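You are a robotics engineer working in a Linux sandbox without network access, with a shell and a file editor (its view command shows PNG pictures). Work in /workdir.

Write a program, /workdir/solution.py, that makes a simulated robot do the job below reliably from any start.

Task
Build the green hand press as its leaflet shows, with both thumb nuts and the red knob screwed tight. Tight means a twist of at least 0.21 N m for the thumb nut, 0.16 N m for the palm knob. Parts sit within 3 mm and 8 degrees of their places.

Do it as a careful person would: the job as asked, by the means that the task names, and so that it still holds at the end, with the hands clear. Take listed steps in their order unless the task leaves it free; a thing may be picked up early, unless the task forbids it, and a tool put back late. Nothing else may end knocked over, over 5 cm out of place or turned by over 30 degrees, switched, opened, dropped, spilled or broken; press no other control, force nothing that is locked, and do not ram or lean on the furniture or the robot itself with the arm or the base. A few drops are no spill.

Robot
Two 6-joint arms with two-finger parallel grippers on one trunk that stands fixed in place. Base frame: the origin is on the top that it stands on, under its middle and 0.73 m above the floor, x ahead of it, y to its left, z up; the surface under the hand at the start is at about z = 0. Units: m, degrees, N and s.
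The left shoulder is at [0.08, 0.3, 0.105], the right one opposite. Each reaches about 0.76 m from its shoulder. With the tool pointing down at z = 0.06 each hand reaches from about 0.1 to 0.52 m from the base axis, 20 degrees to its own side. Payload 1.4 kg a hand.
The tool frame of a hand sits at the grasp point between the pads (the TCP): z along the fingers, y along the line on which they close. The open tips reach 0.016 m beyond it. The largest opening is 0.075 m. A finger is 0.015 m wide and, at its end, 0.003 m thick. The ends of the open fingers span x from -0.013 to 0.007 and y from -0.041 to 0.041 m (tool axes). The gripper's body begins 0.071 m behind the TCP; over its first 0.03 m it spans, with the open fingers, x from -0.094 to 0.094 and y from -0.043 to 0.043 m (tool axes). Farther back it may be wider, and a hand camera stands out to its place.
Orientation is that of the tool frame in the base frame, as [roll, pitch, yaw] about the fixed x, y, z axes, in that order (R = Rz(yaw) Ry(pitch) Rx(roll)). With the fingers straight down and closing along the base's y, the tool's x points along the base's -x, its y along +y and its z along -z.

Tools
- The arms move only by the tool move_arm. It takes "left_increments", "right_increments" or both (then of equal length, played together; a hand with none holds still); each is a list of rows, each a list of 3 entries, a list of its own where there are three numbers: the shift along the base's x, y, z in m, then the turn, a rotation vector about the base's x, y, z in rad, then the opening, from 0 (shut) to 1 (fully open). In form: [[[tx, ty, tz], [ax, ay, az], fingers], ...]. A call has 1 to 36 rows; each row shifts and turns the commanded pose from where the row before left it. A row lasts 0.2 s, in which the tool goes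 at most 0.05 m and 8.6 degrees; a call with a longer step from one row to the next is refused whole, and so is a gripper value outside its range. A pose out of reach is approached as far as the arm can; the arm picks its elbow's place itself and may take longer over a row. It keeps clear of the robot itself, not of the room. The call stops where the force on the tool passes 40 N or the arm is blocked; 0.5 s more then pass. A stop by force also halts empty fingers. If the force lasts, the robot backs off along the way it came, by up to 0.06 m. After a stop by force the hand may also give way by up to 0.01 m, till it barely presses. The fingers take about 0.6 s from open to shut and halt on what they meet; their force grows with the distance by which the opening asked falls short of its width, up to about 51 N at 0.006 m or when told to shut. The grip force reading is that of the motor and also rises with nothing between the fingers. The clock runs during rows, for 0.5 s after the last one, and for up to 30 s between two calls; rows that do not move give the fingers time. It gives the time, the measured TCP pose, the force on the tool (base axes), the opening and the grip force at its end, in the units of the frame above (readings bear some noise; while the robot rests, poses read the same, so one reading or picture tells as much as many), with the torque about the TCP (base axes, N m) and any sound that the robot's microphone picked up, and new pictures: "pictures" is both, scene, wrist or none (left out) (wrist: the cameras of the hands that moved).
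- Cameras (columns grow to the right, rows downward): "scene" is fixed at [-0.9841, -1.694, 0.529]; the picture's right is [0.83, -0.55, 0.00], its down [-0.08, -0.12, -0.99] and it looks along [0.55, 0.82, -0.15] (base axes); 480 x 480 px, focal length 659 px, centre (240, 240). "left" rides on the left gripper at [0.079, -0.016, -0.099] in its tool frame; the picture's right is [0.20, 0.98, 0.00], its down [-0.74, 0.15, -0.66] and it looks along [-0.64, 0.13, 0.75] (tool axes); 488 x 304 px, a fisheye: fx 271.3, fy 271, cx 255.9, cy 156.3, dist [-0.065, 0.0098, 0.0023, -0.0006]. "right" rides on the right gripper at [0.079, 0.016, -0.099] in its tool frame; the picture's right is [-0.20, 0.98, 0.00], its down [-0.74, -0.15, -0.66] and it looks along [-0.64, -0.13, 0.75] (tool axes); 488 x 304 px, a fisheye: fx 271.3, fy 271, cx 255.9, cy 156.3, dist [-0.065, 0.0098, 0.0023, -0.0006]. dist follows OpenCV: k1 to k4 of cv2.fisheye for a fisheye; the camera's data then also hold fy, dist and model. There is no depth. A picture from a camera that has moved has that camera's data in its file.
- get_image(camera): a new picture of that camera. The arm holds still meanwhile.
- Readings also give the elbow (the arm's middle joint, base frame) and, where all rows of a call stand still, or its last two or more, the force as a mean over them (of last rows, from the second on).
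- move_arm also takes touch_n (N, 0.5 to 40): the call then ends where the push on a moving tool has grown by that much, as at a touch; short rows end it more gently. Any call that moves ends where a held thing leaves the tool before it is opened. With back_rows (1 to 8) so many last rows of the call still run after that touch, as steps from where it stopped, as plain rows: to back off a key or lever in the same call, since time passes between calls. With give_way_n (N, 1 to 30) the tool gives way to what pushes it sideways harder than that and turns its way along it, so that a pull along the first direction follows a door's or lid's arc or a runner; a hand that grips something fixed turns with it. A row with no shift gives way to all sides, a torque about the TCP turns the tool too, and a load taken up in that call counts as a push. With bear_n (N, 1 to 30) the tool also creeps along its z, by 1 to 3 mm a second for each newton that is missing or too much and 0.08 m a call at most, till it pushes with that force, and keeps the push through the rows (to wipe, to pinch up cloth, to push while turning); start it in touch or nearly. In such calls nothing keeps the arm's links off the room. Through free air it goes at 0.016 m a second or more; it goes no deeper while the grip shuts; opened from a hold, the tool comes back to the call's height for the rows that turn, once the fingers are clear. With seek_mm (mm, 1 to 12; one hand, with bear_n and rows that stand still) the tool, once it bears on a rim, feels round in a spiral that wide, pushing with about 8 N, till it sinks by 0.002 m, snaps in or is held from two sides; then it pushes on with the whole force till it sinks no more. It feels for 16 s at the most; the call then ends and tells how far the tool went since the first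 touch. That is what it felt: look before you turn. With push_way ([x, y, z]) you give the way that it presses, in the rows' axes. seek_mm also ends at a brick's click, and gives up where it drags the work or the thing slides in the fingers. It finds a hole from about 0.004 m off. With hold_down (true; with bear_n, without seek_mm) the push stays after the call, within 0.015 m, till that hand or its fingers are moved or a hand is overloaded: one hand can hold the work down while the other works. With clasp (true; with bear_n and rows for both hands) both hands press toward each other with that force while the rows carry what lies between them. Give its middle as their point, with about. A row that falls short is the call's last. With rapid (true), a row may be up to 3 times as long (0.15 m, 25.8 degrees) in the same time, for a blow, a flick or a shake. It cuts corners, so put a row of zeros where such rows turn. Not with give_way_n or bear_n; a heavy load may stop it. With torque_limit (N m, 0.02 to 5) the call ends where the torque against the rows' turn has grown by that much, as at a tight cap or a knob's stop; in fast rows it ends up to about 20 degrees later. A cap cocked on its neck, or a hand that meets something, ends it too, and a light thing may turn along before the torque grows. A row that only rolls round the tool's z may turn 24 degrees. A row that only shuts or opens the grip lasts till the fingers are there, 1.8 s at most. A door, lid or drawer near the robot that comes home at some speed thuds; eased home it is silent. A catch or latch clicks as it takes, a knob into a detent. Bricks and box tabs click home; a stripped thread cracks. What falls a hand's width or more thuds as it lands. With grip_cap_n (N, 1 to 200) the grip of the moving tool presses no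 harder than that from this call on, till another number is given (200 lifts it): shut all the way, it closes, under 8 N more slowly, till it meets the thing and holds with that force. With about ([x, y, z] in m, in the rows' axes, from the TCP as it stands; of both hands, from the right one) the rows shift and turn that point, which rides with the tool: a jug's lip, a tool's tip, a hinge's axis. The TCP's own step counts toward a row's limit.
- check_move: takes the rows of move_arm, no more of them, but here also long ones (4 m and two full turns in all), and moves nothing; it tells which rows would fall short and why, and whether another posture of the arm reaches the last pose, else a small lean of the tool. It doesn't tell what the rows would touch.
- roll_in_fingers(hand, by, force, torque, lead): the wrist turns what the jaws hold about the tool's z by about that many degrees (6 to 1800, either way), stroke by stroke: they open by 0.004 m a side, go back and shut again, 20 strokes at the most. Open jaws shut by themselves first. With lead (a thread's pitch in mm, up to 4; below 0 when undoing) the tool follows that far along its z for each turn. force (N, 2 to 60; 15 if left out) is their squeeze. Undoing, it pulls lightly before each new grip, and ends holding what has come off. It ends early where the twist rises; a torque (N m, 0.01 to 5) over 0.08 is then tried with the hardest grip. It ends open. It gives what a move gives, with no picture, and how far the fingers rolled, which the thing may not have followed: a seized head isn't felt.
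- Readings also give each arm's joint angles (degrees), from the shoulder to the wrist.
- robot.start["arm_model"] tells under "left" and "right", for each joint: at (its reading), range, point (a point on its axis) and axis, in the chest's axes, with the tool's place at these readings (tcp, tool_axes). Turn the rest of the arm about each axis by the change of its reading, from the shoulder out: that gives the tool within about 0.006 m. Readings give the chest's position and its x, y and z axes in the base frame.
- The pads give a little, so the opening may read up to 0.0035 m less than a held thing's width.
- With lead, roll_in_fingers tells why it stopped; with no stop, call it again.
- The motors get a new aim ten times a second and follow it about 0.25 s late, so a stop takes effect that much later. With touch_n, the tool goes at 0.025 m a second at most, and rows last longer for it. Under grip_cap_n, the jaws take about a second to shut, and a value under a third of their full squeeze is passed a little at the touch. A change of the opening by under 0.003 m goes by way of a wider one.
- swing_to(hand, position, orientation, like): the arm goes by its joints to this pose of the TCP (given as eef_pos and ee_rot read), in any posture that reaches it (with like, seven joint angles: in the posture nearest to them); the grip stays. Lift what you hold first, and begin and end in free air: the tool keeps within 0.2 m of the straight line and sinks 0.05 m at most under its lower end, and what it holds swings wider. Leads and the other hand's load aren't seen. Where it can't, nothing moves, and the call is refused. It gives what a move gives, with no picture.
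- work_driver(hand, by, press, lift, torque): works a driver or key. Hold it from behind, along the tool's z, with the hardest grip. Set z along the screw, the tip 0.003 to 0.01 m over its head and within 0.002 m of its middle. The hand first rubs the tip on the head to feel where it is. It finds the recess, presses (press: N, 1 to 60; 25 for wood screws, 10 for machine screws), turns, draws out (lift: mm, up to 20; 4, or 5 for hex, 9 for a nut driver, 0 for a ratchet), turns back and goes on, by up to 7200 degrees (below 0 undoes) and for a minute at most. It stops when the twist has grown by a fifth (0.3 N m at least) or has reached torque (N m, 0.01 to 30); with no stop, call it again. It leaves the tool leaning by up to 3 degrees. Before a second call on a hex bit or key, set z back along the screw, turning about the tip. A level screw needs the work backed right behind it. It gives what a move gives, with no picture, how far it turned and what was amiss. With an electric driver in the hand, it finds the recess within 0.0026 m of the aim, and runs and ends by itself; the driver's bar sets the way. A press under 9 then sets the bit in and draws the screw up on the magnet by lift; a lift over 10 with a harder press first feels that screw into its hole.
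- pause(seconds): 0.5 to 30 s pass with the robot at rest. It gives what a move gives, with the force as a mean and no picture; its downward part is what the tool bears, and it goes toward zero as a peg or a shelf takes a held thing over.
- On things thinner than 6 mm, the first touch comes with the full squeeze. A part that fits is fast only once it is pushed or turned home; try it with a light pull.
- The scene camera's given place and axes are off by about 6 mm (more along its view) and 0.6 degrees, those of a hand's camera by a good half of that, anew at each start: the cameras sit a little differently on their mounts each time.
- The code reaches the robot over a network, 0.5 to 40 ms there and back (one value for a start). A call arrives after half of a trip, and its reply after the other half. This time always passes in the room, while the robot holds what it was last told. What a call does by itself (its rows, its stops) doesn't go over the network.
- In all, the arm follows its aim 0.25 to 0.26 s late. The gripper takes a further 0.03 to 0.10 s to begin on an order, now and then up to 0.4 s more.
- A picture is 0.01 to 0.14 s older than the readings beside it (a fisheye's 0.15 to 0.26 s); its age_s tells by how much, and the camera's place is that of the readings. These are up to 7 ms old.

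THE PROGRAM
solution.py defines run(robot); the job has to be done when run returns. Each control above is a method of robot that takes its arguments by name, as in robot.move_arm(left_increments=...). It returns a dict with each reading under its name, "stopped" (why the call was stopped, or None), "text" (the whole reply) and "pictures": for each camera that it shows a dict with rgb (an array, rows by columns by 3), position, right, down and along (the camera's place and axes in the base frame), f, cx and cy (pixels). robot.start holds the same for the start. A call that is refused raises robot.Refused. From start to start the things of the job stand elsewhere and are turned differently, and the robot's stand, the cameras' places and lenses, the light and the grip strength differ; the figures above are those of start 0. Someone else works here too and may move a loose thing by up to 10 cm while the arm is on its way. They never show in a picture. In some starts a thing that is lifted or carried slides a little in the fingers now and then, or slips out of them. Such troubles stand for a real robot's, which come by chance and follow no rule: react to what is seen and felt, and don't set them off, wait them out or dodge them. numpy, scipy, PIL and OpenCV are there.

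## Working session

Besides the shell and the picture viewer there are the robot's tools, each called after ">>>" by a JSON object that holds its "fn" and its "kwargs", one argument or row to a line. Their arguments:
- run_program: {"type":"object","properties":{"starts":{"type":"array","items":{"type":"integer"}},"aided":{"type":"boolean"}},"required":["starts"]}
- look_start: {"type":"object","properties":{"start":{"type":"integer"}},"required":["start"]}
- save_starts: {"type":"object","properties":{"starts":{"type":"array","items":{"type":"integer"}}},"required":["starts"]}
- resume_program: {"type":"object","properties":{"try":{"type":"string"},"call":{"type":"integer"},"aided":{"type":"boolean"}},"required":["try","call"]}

Start 0 reads:
clock: 0.0
left_eef_pos: [0.3996, 0.2961, 0.1299]
left_ee_rot: [-179.4, 0.4, -179.5]
left_force: [-0.1, -0.8, -0.4]
left_wrist_torque: [0.02, 0.01, -0.02]
left_finger_gap: 0.075
left_finger_force: 0.1
left_joint angles: [0.3, 24.9, 0.0, 73.0, 81.8, 89.4, 0.7]
left_elbow: [0.1912, 0.2992, 0.3448]
right_eef_pos: [0.3996, -0.2967, 0.1306]
right_ee_rot: [179.5, 0.5, 179.5]
right_force: [-0.3, -0.3, -0.4]
right_wrist_torque: [-0.02, 0.0, 0.01]
right_finger_gap: 0.075
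right_finger_force: 0.1
right_joint angles: [0.2, 24.8, 0.0, 72.9, 81.8, 89.5, 0.7]
right_elbow: [0.1912, -0.299, 0.345]
chest position: [0.0001, 0.0001, 0.1051]
chest axes: [[1.0, 0.0, 0.0], [0.0, 1.0, 0.0], [0.0, 0.0, 1.0]]
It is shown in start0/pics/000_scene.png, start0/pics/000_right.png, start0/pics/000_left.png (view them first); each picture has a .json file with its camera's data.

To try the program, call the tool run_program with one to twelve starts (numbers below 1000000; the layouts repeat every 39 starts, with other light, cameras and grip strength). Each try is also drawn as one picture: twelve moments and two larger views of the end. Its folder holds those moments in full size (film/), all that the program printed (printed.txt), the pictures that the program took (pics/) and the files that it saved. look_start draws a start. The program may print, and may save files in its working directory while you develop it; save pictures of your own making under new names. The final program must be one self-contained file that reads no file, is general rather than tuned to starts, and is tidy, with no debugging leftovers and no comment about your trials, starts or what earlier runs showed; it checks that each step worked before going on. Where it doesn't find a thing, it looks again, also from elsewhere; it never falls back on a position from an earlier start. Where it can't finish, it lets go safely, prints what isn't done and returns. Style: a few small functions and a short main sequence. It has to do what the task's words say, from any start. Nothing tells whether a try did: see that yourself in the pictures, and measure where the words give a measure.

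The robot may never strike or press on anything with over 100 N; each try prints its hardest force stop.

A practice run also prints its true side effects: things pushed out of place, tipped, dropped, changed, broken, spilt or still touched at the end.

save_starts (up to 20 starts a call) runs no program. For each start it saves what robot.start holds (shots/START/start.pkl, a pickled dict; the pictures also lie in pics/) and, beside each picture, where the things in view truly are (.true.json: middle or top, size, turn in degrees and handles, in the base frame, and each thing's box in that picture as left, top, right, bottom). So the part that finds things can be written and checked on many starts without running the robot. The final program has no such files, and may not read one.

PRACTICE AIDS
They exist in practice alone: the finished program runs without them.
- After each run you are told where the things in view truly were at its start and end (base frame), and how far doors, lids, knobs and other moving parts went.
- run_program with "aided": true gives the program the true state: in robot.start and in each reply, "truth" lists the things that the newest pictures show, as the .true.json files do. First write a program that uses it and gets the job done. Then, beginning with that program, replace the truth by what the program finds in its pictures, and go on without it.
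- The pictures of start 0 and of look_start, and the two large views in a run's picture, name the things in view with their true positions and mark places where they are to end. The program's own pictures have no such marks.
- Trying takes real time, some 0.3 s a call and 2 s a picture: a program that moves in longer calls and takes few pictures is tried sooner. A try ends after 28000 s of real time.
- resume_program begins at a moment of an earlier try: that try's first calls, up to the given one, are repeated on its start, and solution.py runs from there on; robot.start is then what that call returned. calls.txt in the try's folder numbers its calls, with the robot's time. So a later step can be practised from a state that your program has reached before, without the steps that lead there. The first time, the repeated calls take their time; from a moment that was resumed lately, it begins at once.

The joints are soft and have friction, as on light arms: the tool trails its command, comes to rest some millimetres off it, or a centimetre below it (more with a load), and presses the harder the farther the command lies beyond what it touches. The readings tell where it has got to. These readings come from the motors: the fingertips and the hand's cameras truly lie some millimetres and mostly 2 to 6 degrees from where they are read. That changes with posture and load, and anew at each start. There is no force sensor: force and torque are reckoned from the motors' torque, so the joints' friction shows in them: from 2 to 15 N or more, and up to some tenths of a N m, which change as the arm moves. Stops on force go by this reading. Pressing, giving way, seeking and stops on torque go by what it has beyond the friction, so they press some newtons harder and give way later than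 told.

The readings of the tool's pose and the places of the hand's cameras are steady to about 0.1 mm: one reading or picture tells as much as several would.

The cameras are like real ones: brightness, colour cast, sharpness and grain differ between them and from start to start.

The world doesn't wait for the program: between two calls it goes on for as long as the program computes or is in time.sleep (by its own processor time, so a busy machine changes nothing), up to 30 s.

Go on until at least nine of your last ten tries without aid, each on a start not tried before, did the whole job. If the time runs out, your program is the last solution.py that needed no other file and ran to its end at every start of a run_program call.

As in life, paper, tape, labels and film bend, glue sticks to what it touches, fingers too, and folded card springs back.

```bash
cd /workdir; ls -laR . | head -50; cat start0/pics/*.json; nproc; free -g; python3 -c "import cv2, scipy, numpy, sys; print(cv2.__version__, scipy.__version__, numpy.__version__, sys.version)"; pip list 2>/dev/null
```

```text
.:
total 16
drwxr-xr-x  4 agent agent 4096 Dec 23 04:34 .
drwxr-xr-x 22 root  root  4096 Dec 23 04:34 ..
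drwxr-xr-x  2 agent agent 4096 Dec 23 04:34 pics
drwxr-xr-x  3 agent agent 4096 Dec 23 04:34 start0

./pics:
total 8
drwxr-xr-x 2 agent agent 4096 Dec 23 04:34 .
drwxr-xr-x 4 agent agent 4096 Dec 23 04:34 ..

./start0:
total 12
drwxr-xr-x 3 agent agent 4096 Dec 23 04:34 .
drwxr-xr-x 4 agent agent 4096 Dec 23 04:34 ..
drwxr-xr-x 2 agent agent 4096 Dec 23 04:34 pics

./start0/pics:
total 784
drwxr-xr-x 2 agent agent   4096 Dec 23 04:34 .
drwxr-xr-x 3 agent agent   4096 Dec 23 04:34 ..
-rw-r--r-- 1 agent agent    274 Jan  1  1970 000_left.json
-rw-r--r-- 1 agent agent 192631 Jan  1  1970 000_left.png
-rw-r--r-- 1 agent agent    275 Jan  1  1970 000_right.json
-rw-r--r-- 1 agent agent 238577 Jan  1  1970 000_right.png
-rw-r--r-- 1 agent agent    196 Jan  1  1970 000_scene.json
-rw-r--r-- 1 agent agent 342026 Jan  1  1970 000_scene.png
{"position": [0.3198, 0.2798, 0.2287], "right": [-0.2117, 0.9773, -0.0134], "down": [0.732, 0.1677, 0.6604], "along": [0.6475, 0.1299, -0.7509], "f": 271.3, "cx": 255.9, "cy": 156.3, "fy": 271.0, "dist": [-0.065, 0.0098, 0.0023, -0.0006], "model": "fisheye", "age_s": 0.227}{"position": [0.3208, -0.2799, 0.2294], "right": [0.2104, 0.9775, 0.0087], "down": [0.7313, -0.1633, 0.6623], "along": [0.6488, -0.133, -0.7492], "f": 271.3, "cx": 255.9, "cy": 156.3, "fy": 271.0, "dist": [-0.065, 0.0098, 0.0023, -0.0006], "model": "fisheye", "age_s": 0.239}{"position": [-0.9841, -1.694, 0.529], "right": [0.8331, -0.5532, 0.0], "down": [-0.0818, -0.1233, -0.989], "along": [0.5471, 0.8239, -0.148], "f": 659.4, "cx": 240.0, "cy": 240.0, "age_s": 0.034}2
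               total        used        free      shared  buff/cache   available
Mem:               3           0           3           0           0           3
Swap:              0           0           0
4.12.0 1.16.1 2.3.5 3.13.15 (main, Aug  5 2026, 12:25:43) [GCC 15.3.0]
```

View /workdir/start0/pics/000_scene.png

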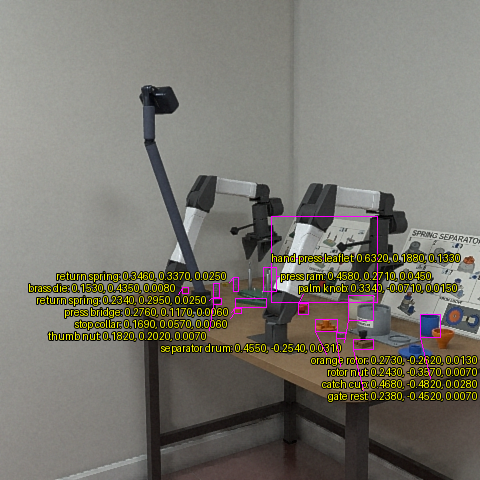

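View /workdir/start0/pics/000_right.png

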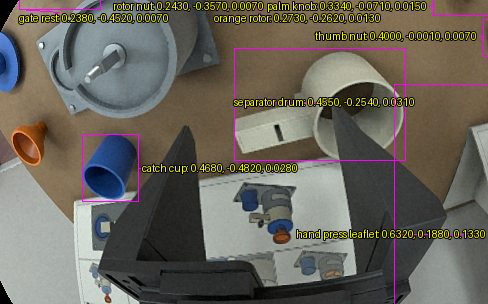

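View /workdir/start0/pics/000_left.png

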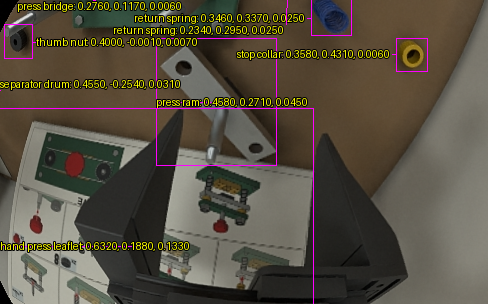

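>>> {"fn": "save_starts", "kwargs": {
  "starts": [0,1,2,3,4,5,6,7,8,9,10,11,12,13,14,15,16,17,18,19]
}}

```text
shots/0: start.pkl, pics/000_scene.true.json, pics/000_right.true.json, pics/000_left.true.json
shots/1: start.pkl, pics/000_scene.true.json, pics/000_right.true.json, pics/000_left.true.json
shots/2: start.pkl, pics/000_scene.true.json, pics/000_right.true.json, pics/000_left.true.json
shots/3: start.pkl, pics/000_scene.true.json, pics/000_right.true.json, pics/000_left.true.json
shots/4: start.pkl, pics/000_scene.true.json, pics/000_right.true.json, pics/000_left.true.json
shots/5: start.pkl, pics/000_scene.true.json, pics/000_right.true.json, pics/000_left.true.json
shots/6: start.pkl, pics/000_scene.true.json, pics/000_right.true.json, pics/000_left.true.json
shots/7: start.pkl, pics/000_scene.true.json, pics/000_right.true.json, pics/000_left.true.json
shots/8: start.pkl, pics/000_scene.true.json, pics/000_right.true.json, pics/000_left.true.json
shots/9: start.pkl, pics/000_scene.true.json, pics/000_right.true.json, pics/000_left.true.json
shots/10: start.pkl, pics/000_scene.true.json, pics/000_right.true.json, pics/000_left.true.json
shots/11: start.pkl, pics/000_scene.true.json, pics/000_right.true.json, pics/000_left.true.json
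shots/12: start.pkl, pics/000_scene.true.json, pics/000_right.true.json, pics/000_left.true.json
shots/13: start.pkl, pics/000_scene.true.json, pics/000_right.true.json, pics/000_left.true.json
shots/14: start.pkl, pics/000_scene.true.json, pics/000_right.true.json, pics/000_left.true.json
shots/15: start.pkl, pics/000_scene.true.json, pics/000_right.true.json, pics/000_left.true.json
shots/16: start.pkl, pics/000_scene.true.json, pics/000_right.true.json, pics/000_left.true.json
shots/17: start.pkl, pics/000_scene.true.json, pics/000_right.true.json, pics/000_left.true.json
shots/18: start.pkl, pics/000_scene.true.json, pics/000_right.true.json, pics/000_left.true.json
shots/19: start.pkl, pics/000_scene.true.json, pics/000_right.true.json, pics/000_left.true.json
```

>>> {"fn": "look_start", "kwargs": {
  "start": 1
}}

```text
clock: 0.0
left_eef_pos: [0.3991, 0.2966, 0.1248]
left_ee_rot: [-179.5, 0.3, -179.4]
left_force: [-0.3, -0.2, 0.7]
left_wrist_torque: [0.0, 0.0, -0.01]
left_finger_gap: 0.075
left_finger_force: 0.1
left_joint angles: [0.2, 24.7, 0.0, 74.4, 80.6, 89.5, 0.8]
left_elbow: [0.19, 0.2991, 0.345]
right_eef_pos: [0.3995, -0.2968, 0.1306]
right_ee_rot: [179.6, 0.4, 179.5]
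right_force: [-0.6, 0.1, 0.3]
right_wrist_torque: [0.0, 0.01, -0.01]
right_finger_gap: 0.075
right_finger_force: 0.0
right_joint angles: [0.2, 24.9, 0.0, 72.8, 81.9, 89.6, 0.7]
right_elbow: [0.191, -0.2992, 0.345]
chest position: [-0.0002, 0.0, 0.105]
chest axes: [[1.0, 0.0, 0.0], [0.0, 1.0, 0.0], [0.0, 0.0, 1.0]]
pictures: runs/002_start1/pics/000_scene.png, runs/002_start1/pics/000_right.png, runs/002_start1/pics/000_left.png
```

```bash
cd /workdir; ls -R shots/0 runs; cat shots/0/pics/000_scene.true.json; echo; cat shots/0/pics/000_left.true.json; echo; python3 -c "
import pickle
s=pickle.load(open('shots/0/start.pkl','rb'))
for k,v in s.items():
    if k=='pictures':
        for c,p in v.items(): print(c,{a:(b if a!='rgb' else b.shape) for a,b in p.items()})
    else: print(k,repr(v))
"
```

```text
runs:
002_start1

runs/002_start1:
pics

runs/002_start1/pics:
000_left.json
000_left.png
000_right.json
000_right.png
000_scene.json
000_scene.png

shots/0:
pics
start.pkl

shots/0/pics:
000_left.json
000_left.png
000_left.true.json
000_right.json
000_right.png
000_right.true.json
000_scene.json
000_scene.png
000_scene.true.json
{"time_s": 0.0, "things": [{"name": "brass die", "centre": [0.153, 0.435, 0.008], "size": [0.068, 0.036, 0.016], "yaw": 164.0, "tilt": 0, "foot_top_z": [0.0, 0.016], "box": [182, 287, 188, 293]}, {"name": "press ram", "centre": [0.458, 0.271, 0.045], "size": [0.14, 0.032, 0.089], "yaw": -135.0, "tilt": 0, "foot_top_z": [0.0, 0.089], "box": [263, 267, 276, 291]}, {"name": "press bridge", "centre": [0.276, 0.117, 0.006], "size": [0.14, 0.028, 0.012], "yaw": 113.0, "tilt": 0, "foot_top_z": [0.0, 0.012], "box": [235, 298, 266, 307]}, {"name": "return spring", "centre": [0.346, 0.337, 0.025], "size": [0.019, 0.019, 0.05], "yaw": -163.0, "tilt": 0, "foot_top_z":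 [0.0, 0.05], "box": [233, 277, 238, 291]}, {"name": "stop collar", "centre": [0.358, 0.431, 0.006], "size": [0.024, 0.024, 0.012], "yaw": -30.0, "tilt": 0, "foot_top_z": [0.0, 0.012]}, {"name": "return spring", "centre": [0.234, 0.295, 0.025], "size": [0.019, 0.019, 0.05], "yaw": -34.0, "tilt": 0, "foot_top_z": [0.0, 0.05], "box": [213, 283, 219, 297]}, {"name": "stop collar", "centre": [0.169, 0.057, 0.006], "size": [0.024, 0.024, 0.012], "yaw": -99.0, "tilt": 0, "foot_top_z": [0.0, 0.012], "box": [234, 308, 241, 313]}, {"name": "thumb nut", "centre": [0.4, -0.001, 0.007], "size": [0.028, 0.028, 0.014], "yaw": 97.0, "tilt": 0, "foot_top_z": [0.0, 0.014]}, {"name": "thumb nut", "centre": [0.182, 0.202, 0.007], "size": [0.028, 0.028, 0.014], "yaw": 47.0, "tilt": 0, "foot_top_z": [0.0, 0.014], "box": [213, 298, 221, 304]}, {"name": "palm knob", "centre": [0.334, -0.071, 0.015], "size": [0.04, 0.04, 0.029], "yaw": 162.0, "tilt": 0, "foot_top_z": [0.0, 0.029], "box": [298, 303, 308, 314]}, {"name": "separator drum", "centre": [0.455, -0.254, 0.031], "size": [0.144, 0.08, 0.062], "yaw": -86.0, "tilt": 0, "foot_top_z": [0.0, 0.062], "box": [348, 295, 373, 320]}, {"name": "orange rotor", "centre": [0.273, -0.262, 0.013], "size": [0.064, 0.064, 0.026], "yaw": -70.0, "tilt": 0, "foot_top_z": [0.0, 0.026], "box": [315, 319, 337, 331]}, {"name": "rotor nut", "centre": [0.243, -0.357, 0.007], "size": [0.025, 0.025, 0.014], "yaw": 90.0, "tilt": 0, "foot_top_z": [0.0, 0.014], "box": [336, 332, 345, 338]}, {"name": "catch cup", "centre": [0.468, -0.482, 0.028], "size": [0.055, 0.055, 0.055], "yaw": 90.0, "tilt": 0, "foot_top_z": [0.0, 0.055], "box": [420, 314, 440, 337]}, {"name": "hand press leaflet", "centre": [0.632, 0.188, 0.133], "size": [0.42, 0.193, 0.265], "yaw": -90.0, "tilt":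 0, "foot_top_z": [0.0, 0.265], "box": [271, 216, 377, 302]}, {"name": "gate rest", "centre": [0.238, -0.452, 0.007], "size": [0.04, 0.036, 0.014], "yaw": 0.0, "tilt": 0, "foot_top_z": [0.0, 0.014], "box": [353, 339, 373, 349]}]}
{"time_s": 0.0, "things": [{"name": "brass die", "centre": [0.153, 0.435, 0.008], "size": [0.068, 0.036, 0.016], "yaw": 164.0, "tilt": 0, "foot_top_z": [0.0, 0.016]}, {"name": "press ram", "centre": [0.458, 0.271, 0.045], "size": [0.14, 0.032, 0.089], "yaw": -135.0, "tilt": 0, "foot_top_z": [0.0, 0.089], "box": [156, 38, 276, 165]}, {"name": "press bridge", "centre": [0.276, 0.117, 0.006], "size": [0.14, 0.028, 0.012], "yaw": 113.0, "tilt": 0, "foot_top_z": [0.0, 0.012], "box": [17, -123, 173, -16]}, {"name": "return spring", "centre": [0.346, 0.337, 0.025], "size": [0.019, 0.019, 0.05], "yaw": -163.0, "tilt": 0, "foot_top_z": [0.0, 0.05], "box": [311, -4, 351, 35]}, {"name": "stop collar", "centre": [0.358, 0.431, 0.006], "size": [0.024, 0.024, 0.012], "yaw": -30.0, "tilt": 0, "foot_top_z": [0.0, 0.012], "box": [396, 38, 427, 71]}, {"name": "return spring", "centre": [0.234, 0.295, 0.025], "size": [0.019, 0.019, 0.05], "yaw": -34.0, "tilt": 0, "foot_top_z": [0.0, 0.05], "box": [290, -130, 334, -105]}, {"name": "stop collar", "centre": [0.169, 0.057, 0.006], "size": [0.024, 0.024, 0.012], "yaw": -99.0, "tilt": 0, "foot_top_z": [0.0, 0.012]}, {"name": "thumb nut", "centre": [0.4, -0.001, 0.007], "size": [0.028, 0.028, 0.014], "yaw": 97.0, "tilt": 0, "foot_top_z": [0.0, 0.014], "box": [4, 24, 32, 58]}, {"name": "thumb nut", "centre": [0.182, 0.202, 0.007], "size": [0.028, 0.028, 0.014], "yaw": 47.0, "tilt": 0, "foot_top_z": [0.0, 0.014]}, {"name": "palm knob", "centre": [0.334, -0.071, 0.015], "size": [0.04, 0.04, 0.029], "yaw": 162.0, "tilt": 0,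 "foot_top_z": [0.0, 0.029]}, {"name": "separator drum", "centre": [0.455, -0.254, 0.031], "size": [0.144, 0.08, 0.062], "yaw": -86.0, "tilt": 0, "foot_top_z": [0.0, 0.062], "box": [-27, 80, -24, 90]}, {"name": "orange rotor", "centre": [0.273, -0.262, 0.013], "size": [0.064, 0.064, 0.026], "yaw": -70.0, "tilt": 0, "foot_top_z": [0.0, 0.026]}, {"name": "rotor nut", "centre": [0.243, -0.357, 0.007], "size": [0.025, 0.025, 0.014], "yaw": 90.0, "tilt": 0, "foot_top_z": [0.0, 0.014]}, {"name": "catch cup", "centre": [0.468, -0.482, 0.028], "size": [0.055, 0.055, 0.055], "yaw": 90.0, "tilt": 0, "foot_top_z": [0.0, 0.055]}, {"name": "hand press leaflet", "centre": [0.632, 0.188, 0.133], "size": [0.42, 0.193, 0.265], "yaw": -90.0, "tilt": 0, "foot_top_z": [0.0, 0.265], "box": [-18, 108, 313, 385]}, {"name": "gate rest", "centre": [0.238, -0.452, 0.007], "size": [0.04, 0.036, 0.014], "yaw": 0.0, "tilt": 0, "foot_top_z": [0.0, 0.014]}]}
stopped None
text 'clock: 0.0\nleft_eef_pos: [0.3996, 0.2961, 0.1299]\nleft_ee_rot: [-179.4, 0.4, -179.5]\nleft_force: [-0.1, -0.8, -0.4]\nleft_wrist_torque: [0.02, 0.01, -0.02]\nleft_finger_gap: 0.075\nleft_finger_force: 0.1\nleft_joint angles: [0.3, 24.9, 0.0, 73.0, 81.8, 89.4, 0.7]\nleft_elbow: [0.1912, 0.2992, 0.3448]\nright_eef_pos: [0.3996, -0.2967, 0.1306]\nright_ee_rot: [179.5, 0.5, 179.5]\nright_force: [-0.3, -0.3, -0.4]\nright_wrist_torque: [-0.02, 0.0, 0.01]\nright_finger_gap: 0.075\nright_finger_force: 0.1\nright_joint angles: [0.2, 24.8, 0.0, 72.9, 81.8, 89.5, 0.7]\nright_elbow: [0.1912, -0.299, 0.345]\nchest position: [0.0001, 0.0001, 0.1051]\nchest axes: [[1.0, 0.0, 0.0], [0.0, 1.0, 0.0], [0.0, 0.0, 1.0]]'
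clock 0.0
left_eef_pos [0.3996, 0.2961, 0.1299]
left_ee_rot [-179.4, 0.4, -179.5]
left_force [-0.1, -0.8, -0.4]
left_wrist_torque [0.02, 0.01, -0.02]
left_finger_gap 0.075
left_finger_force 0.1
left_joint angles [0.3, 24.9, 0.0, 73.0, 81.8, 89.4, 0.7]
left_elbow [0.1912, 0.2992, 0.3448]
right_eef_pos [0.3996, -0.2967, 0.1306]
right_ee_rot [179.5, 0.5, 179.5]
right_force [-0.3, -0.3, -0.4]
right_wrist_torque [-0.02, 0.0, 0.01]
right_finger_gap 0.075
right_finger_force 0.1
right_joint angles [0.2, 24.8, 0.0, 72.9, 81.8, 89.5, 0.7]
right_elbow [0.1912, -0.299, 0.345]
chest position [0.0001, 0.0001, 0.1051]
chest axes [[1.0, 0.0, 0.0], [0.0, 1.0, 0.0], [0.0, 0.0, 1.0]]
scene {'position': array([-0.9841, -1.694 ,  0.529 ]), 'right': array([ 0.8331, -0.5532,  0.    ]), 'down': array([-0.0818, -0.1233, -0.989 ]), 'along': array([ 0.5471,  0.8239, -0.148 ]), 'f': 659.4, 'cx': 240.0, 'cy': 240.0, 'age_s': 0.034, 'rgb': (480, 480, 3)}
right {'position': array([ 0.3208, -0.2799,  0.2294]), 'right': array([0.2104, 0.9775, 0.0087]), 'down': array([ 0.7313, -0.1633,  0.6623]), 'along': array([ 0.6488, -0.133 , -0.7492]), 'f': 271.3, 'cx': 255.9, 'cy': 156.3, 'fy': 271.0, 'dist': array([-0.065 ,  0.0098,  0.0023, -0.0006]), 'model': 'fisheye', 'age_s': 0.239, 'rgb': (304, 488, 3)}
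left {'position': array([0.3198, 0.2798, 0.2287]), 'right': array([-0.2117,  0.9773, -0.0134]), 'down': array([0.732 , 0.1677, 0.6604]), 'along': array([ 0.6475,  0.1299, -0.7509]), 'f': 271.3, 'cx': 255.9, 'cy': 156.3, 'fy': 271.0, 'dist': array([-0.065 ,  0.0098,  0.0023, -0.0006]), 'model': 'fisheye', 'age_s': 0.227, 'rgb': (304, 488, 3)}
arm_model {'left': {'at': [0.25, 24.86, 0.0, 72.99, 81.76, 89.4, 0.72], 'range': [[-148.0, 173.0], [-88.0, 118.0], [0.0, 0.0], [2.0, 175.0], [-88.0, 88.0], [2.0, 178.0], [-118.0, 118.0]], 'point': [[0.06, 0.3, -0.0409], [0.08, 0.2999, 0.0], [0.08, 0.2999, 0.0], [0.191, 0.2994, 0.2396], [0.4419, 0.2983, 0.2656], [0.4819, 0.2981, 0.1919], [0.4426, 0.298, 0.1563]], 'axis': [[0.0, 0.0, -1.0], [0.0044, 1.0, 0.0], [0.0, 0.0, 0.0], [0.0044, 1.0, 0.0], [0.0044, 1.0, 0.0], [1.0, -0.0044, 0.0069], [-0.0069, 0.0105, 0.9999]], 'slides': [False, False, False, False, False, False, False], 'tcp': [0.3995, 0.2962, 0.025], 'tool_axes': [[-0.9999, -0.0082, -0.0068], [-0.0081, 0.9999, -0.0106], [0.0069, -0.0105, -0.9999]]}, 'right': {'at': [0.24, 24.83, 0.0, 72.91, 81.78, 89.52, 0.74], 'range': [[-148.0, 173.0], [-88.0, 118.0], [0.0, 0.0], [2.0, 175.0], [-88.0, 88.0], [2.0, 178.0], [-118.0, 118.0]], 'point': [[0.06, -0.3, -0.0409], [0.08, -0.2999, 0.0], [0.08, -0.2999, 0.0], [0.1908, -0.2994, 0.2396], [0.4417, -0.2984, 0.2661], [0.4818, -0.2983, 0.1924], [0.4426, -0.2981, 0.1568]], 'axis': [[0.0, 0.0, 1.0], [-0.0041, 1.0, 0.0], [0.0, 0.0, 0.0], [-0.0041, 1.0, 0.0], [-0.0041, 1.0, 0.0], [-1.0, -0.0041, -0.0085], [0.0084, 0.0083, -0.9999]], 'slides': [False, False, False, False, False, False, False], 'tcp': [0.3997, -0.2966, 0.0254], 'tool_axes': [[-0.9999, 0.0088, -0.0084], [0.0087, 0.9999, 0.0084], [0.0084, 0.0083, -0.9999]]}}
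```

View /workdir/runs/002_start1/pics/000_scene.png

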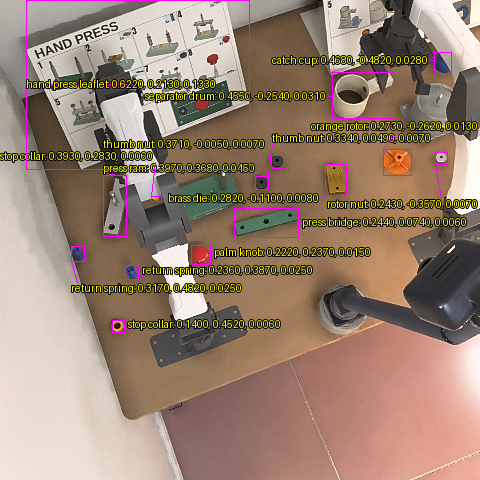

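```bash
cd /workdir; mkdir -p tmp; cat > mont.py <<'E'
import sys,cv2,numpy as np
def mont(files,out,cols,scale=1.0,labels=None):
    ims=[cv2.imread(f) if isinstance(f,str) else f for f in files]
    ims=[cv2.resize(i,None,fx=scale,fy=scale,interpolation=cv2.INTER_CUBIC if scale>1 else cv2.INTER_AREA) for i in ims]
    h=max(i.shape[0] for i in ims); w=max(i.shape[1] for i in ims)
    rows=(len(ims)+cols-1)//cols
    M=np.zeros((rows*h,cols*w,3),np.uint8)
    for k,i in enumerate(ims):
        M[k//cols*h:k//cols*h+i.shape[0],k%cols*w:k%cols*w+i.shape[1]]=i
        l=labels[k] if labels else (files[k][-28:] if isinstance(files[k],str) else str(k))
        cv2.putText(M,l,(k%cols*w+3,k//cols*h+14),0,0.45,(0,255,255),1)
    cv2.imwrite(out,M)
if __name__=='__main__':
    mont(sys.argv[4:],sys.argv[1],int(sys.argv[2]),float(sys.argv[3]))
E
python3 mont.py tmp/m1.png 4 1 $(for i in $(seq 0 11); do echo shots/$i/pics/000_scene.png; done)
python3 mont.py tmp/m2.png 4 1 $(for i in $(seq 12 19); do echo shots/$i/pics/000_scene.png; done)
```

```text
(no output)
```

View /workdir/tmp/m1.png

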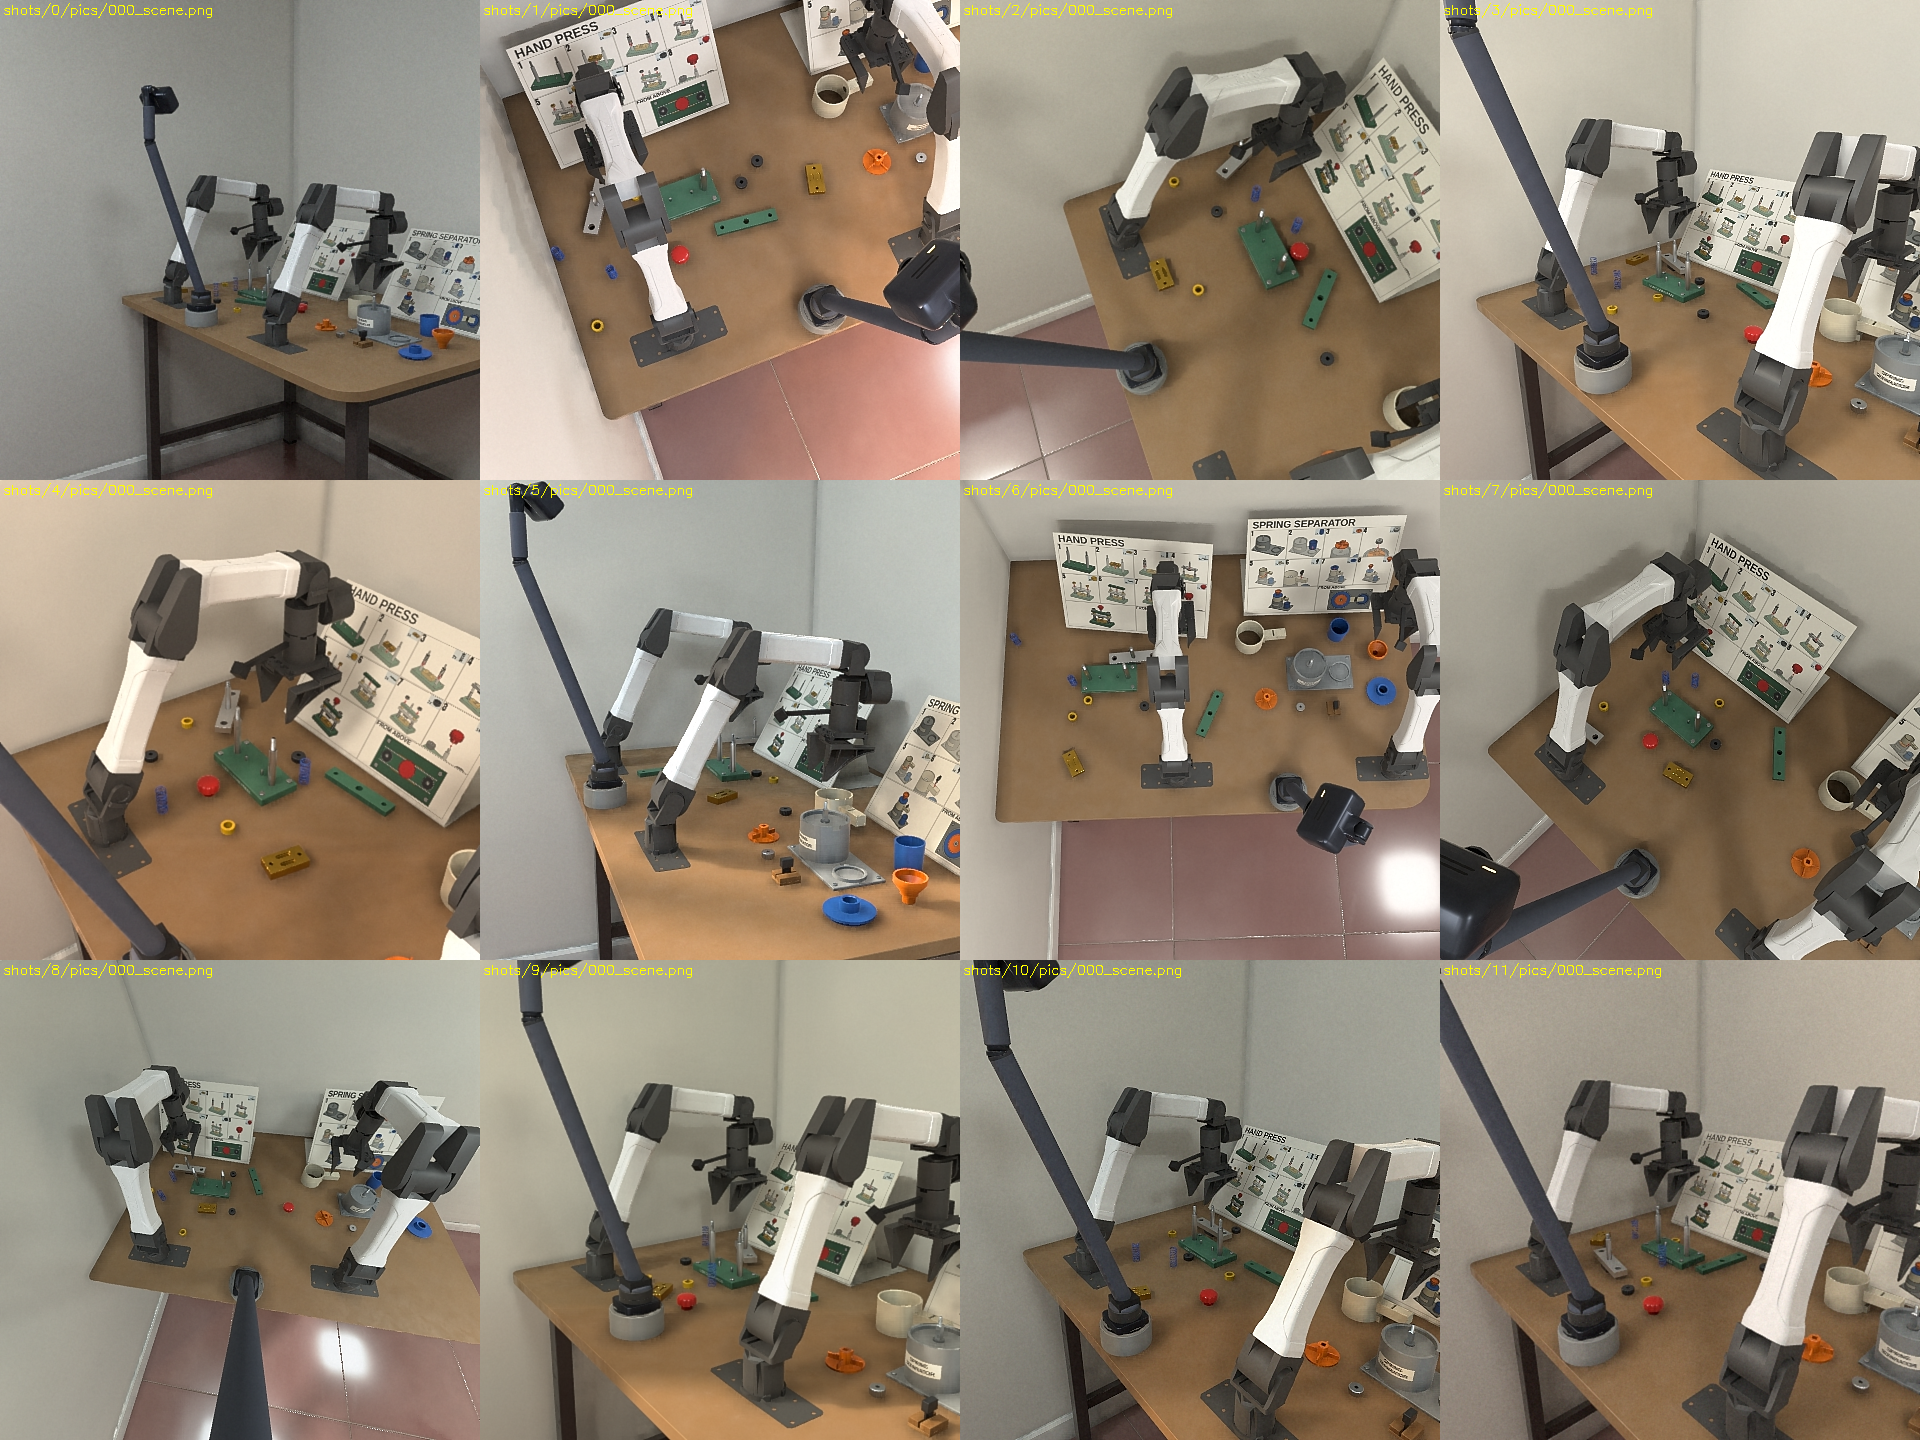

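>>> {"fn": "save_starts", "kwargs": {
  "starts": [20,21,22,23,24,25,26,27,28,29,30,31,32,33,34,35,36,37,38]
}}

```text
shots/20: start.pkl, pics/000_scene.true.json, pics/000_right.true.json, pics/000_left.true.json
shots/21: start.pkl, pics/000_scene.true.json, pics/000_right.true.json, pics/000_left.true.json
shots/22: start.pkl, pics/000_scene.true.json, pics/000_right.true.json, pics/000_left.true.json
shots/23: start.pkl, pics/000_scene.true.json, pics/000_right.true.json, pics/000_left.true.json
shots/24: start.pkl, pics/000_scene.true.json, pics/000_right.true.json, pics/000_left.true.json
shots/25: start.pkl, pics/000_scene.true.json, pics/000_right.true.json, pics/000_left.true.json
shots/26: start.pkl, pics/000_scene.true.json, pics/000_right.true.json, pics/000_left.true.json
shots/27: start.pkl, pics/000_scene.true.json, pics/000_right.true.json, pics/000_left.true.json
shots/28: start.pkl, pics/000_scene.true.json, pics/000_right.true.json, pics/000_left.true.json
shots/29: start.pkl, pics/000_scene.true.json, pics/000_right.true.json, pics/000_left.true.json
shots/30: start.pkl, pics/000_scene.true.json, pics/000_right.true.json, pics/000_left.true.json
shots/31: start.pkl, pics/000_scene.true.json, pics/000_right.true.json, pics/000_left.true.json
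shots/32: start.pkl, pics/000_scene.true.json, pics/000_right.true.json, pics/000_left.true.json
shots/33: start.pkl, pics/000_scene.true.json, pics/000_right.true.json, pics/000_left.true.json
shots/34: start.pkl, pics/000_scene.true.json, pics/000_right.true.json, pics/000_left.true.json
shots/35: start.pkl, pics/000_scene.true.json, pics/000_right.true.json, pics/000_left.true.json
shots/36: start.pkl, pics/000_scene.true.json, pics/000_right.true.json, pics/000_left.true.json
shots/37: start.pkl, pics/000_scene.true.json, pics/000_right.true.json, pics/000_left.true.json
shots/38: start.pkl, pics/000_scene.true.json, pics/000_right.true.json, pics/000_left.true.json
```

```bash
cd /workdir; cat > lay.py <<'E'
import json,glob,cv2,numpy as np
from mont import mont
ims=[]
allp={}
for s in range(39):
    th={}
    for c in ['scene','left','right']:
        for t in json.load(open(f'shots/{s}/pics/000_{c}.true.json'))['things']:
            th[(t['name'],tuple(t['centre']))]=t
    im=np.full((330,480,3),255,np.uint8)
    P=lambda x,y:(int((0.75-y)*400),int((0.78-x)*400))
    cv2.circle(im,P(0.06,0.3),14,(0,0,0),1);cv2.circle(im,P(0,0),14,(0,0,0),1);cv2.circle(im,P(0.06,-0.3),14,(0,0,0),1)
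    for r in (0.2,0.3,0.4,0.5): cv2.circle(im,P(0.06,0.3),int(r*400),(220,220,220),1)
    col={'brass die':(0,160,200),'press ram':(120,120,120),'press bridge':(0,160,0),'return spring':(255,0,0),'stop collar':(0,220,255),'thumb nut':(0,0,0),'palm knob':(0,0,255)}
    for t in th.values():
        allp.setdefault(t['name'],[]).append(t['centre']+[t['yaw'],t['tilt']]+t['size'])
        a=np.radians(t['yaw']);u=np.array([np.cos(a),np.sin(a)]);v=np.array([-u[1],u[0]]);c=np.array(t['centre'][:2])
        pts=np.array([P(*(c+u*i*t['size'][0]/2+v*j*t['size'][1]/2)) for i,j in[(1,1),(1,-1),(-1,-1),(-1,1)]])
        if t['name'] in col: cv2.fillPoly(im,[pts],col[t['name']])
        else: cv2.polylines(im,[pts],True,(200,0,200),1)
    ims.append(im)
mont(ims[:20],'tmp/l1.png',4);mont(ims[20:],'tmp/l2.png',4)
np.set_printoptions(precision=3,suppress=True,linewidth=200)
for n,v in allp.items():
    v=np.array(v);r=np.hypot(v[:,0]-0.06,v[:,1]-0.3);print(n,len(v),v.min(0),v.max(0),'r',r.min().round(3),r.max().round(3))
E
python3 lay.py
```

```text
brass die 38 [   0.085   -0.131    0.008 -171.       0.       0.068    0.036    0.016] [  0.481   0.586   0.008 179.      0.      0.068   0.036   0.016] r 0.124 0.529
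press ram 39 [   0.152    0.21     0.045 -180.       0.       0.14     0.032    0.089] [  0.531   0.556   0.045 164.      0.      0.14    0.032   0.089] r 0.113 0.48
press bridge 39 [   0.163   -0.168    0.006 -173.       0.       0.14     0.028    0.012] [  0.476   0.461   0.006 176.      0.      0.14    0.028   0.012] r 0.171 0.597
return spring 77 [   0.123   -0.068    0.025 -180.       0.       0.019    0.019    0.05 ] [  0.475   0.761   0.025 159.      0.      0.019   0.019   0.05 ] r 0.101 0.619
stop collar 75 [   0.093   -0.035    0.006 -180.       0.       0.024    0.024    0.012] [  0.59    0.592   0.006 179.      0.      0.024   0.024   0.012] r 0.093 0.538
thumb nut 78 [   0.134   -0.206    0.007 -159.       0.       0.028    0.028    0.014] [  0.5     0.459   0.007 173.      0.      0.028   0.028   0.014] r 0.115 0.627
palm knob 38 [   0.127   -0.127    0.015 -171.       0.       0.04     0.04     0.029] [  0.46    0.376   0.015 177.      0.      0.04    0.04    0.029] r 0.116 0.486
separator drum 39 [  0.405  -0.304   0.031 -86.      0.      0.144   0.08    0.062] [  0.455   0.046   0.031 -86.      0.      0.144   0.08    0.062] r 0.47 0.722
orange rotor 36 [  0.223  -0.312   0.013 -70.      0.      0.064   0.064   0.026] [  0.273  -0.062   0.013 -70.      0.      0.064   0.064   0.026] r 0.42 0.648
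rotor nut 38 [ 0.193 -0.407  0.007 90.     0.     0.025  0.025  0.014] [ 0.243 -0.157  0.007 90.     0.     0.025  0.025  0.014] r 0.492 0.73
catch cup 39 [ 0.418 -0.532  0.028 90.     0.     0.055  0.055  0.055] [ 0.468 -0.182  0.028 90.     0.     0.055  0.055  0.055] r 0.631 0.927
hand press leaflet 33 [  0.557   0.112   0.133 -97.      0.      0.42    0.193   0.265] [  0.635   0.398   0.133 -85.      0.      0.42    0.193   0.265] r 0.498 0.594
gate rest 31 [ 0.188 -0.502  0.007  0.     0.     0.04   0.036  0.014] [ 0.238 -0.152  0.007  0.     0.     0.04   0.036  0.014] r 0.486 0.822
spring separator leaflet 16 [  0.582  -0.472   0.133 -90.      0.      0.42    0.193   0.265] [  0.632  -0.122   0.133 -90.      0.      0.42    0.193   0.265] r 0.711 0.961
feed hopper 8 [ 0.398 -0.487  0.023 90.     0.     0.056  0.056  0.046] [ 0.398 -0.287  0.023 90.     0.     0.056  0.056  0.046] r 0.677 0.857
```

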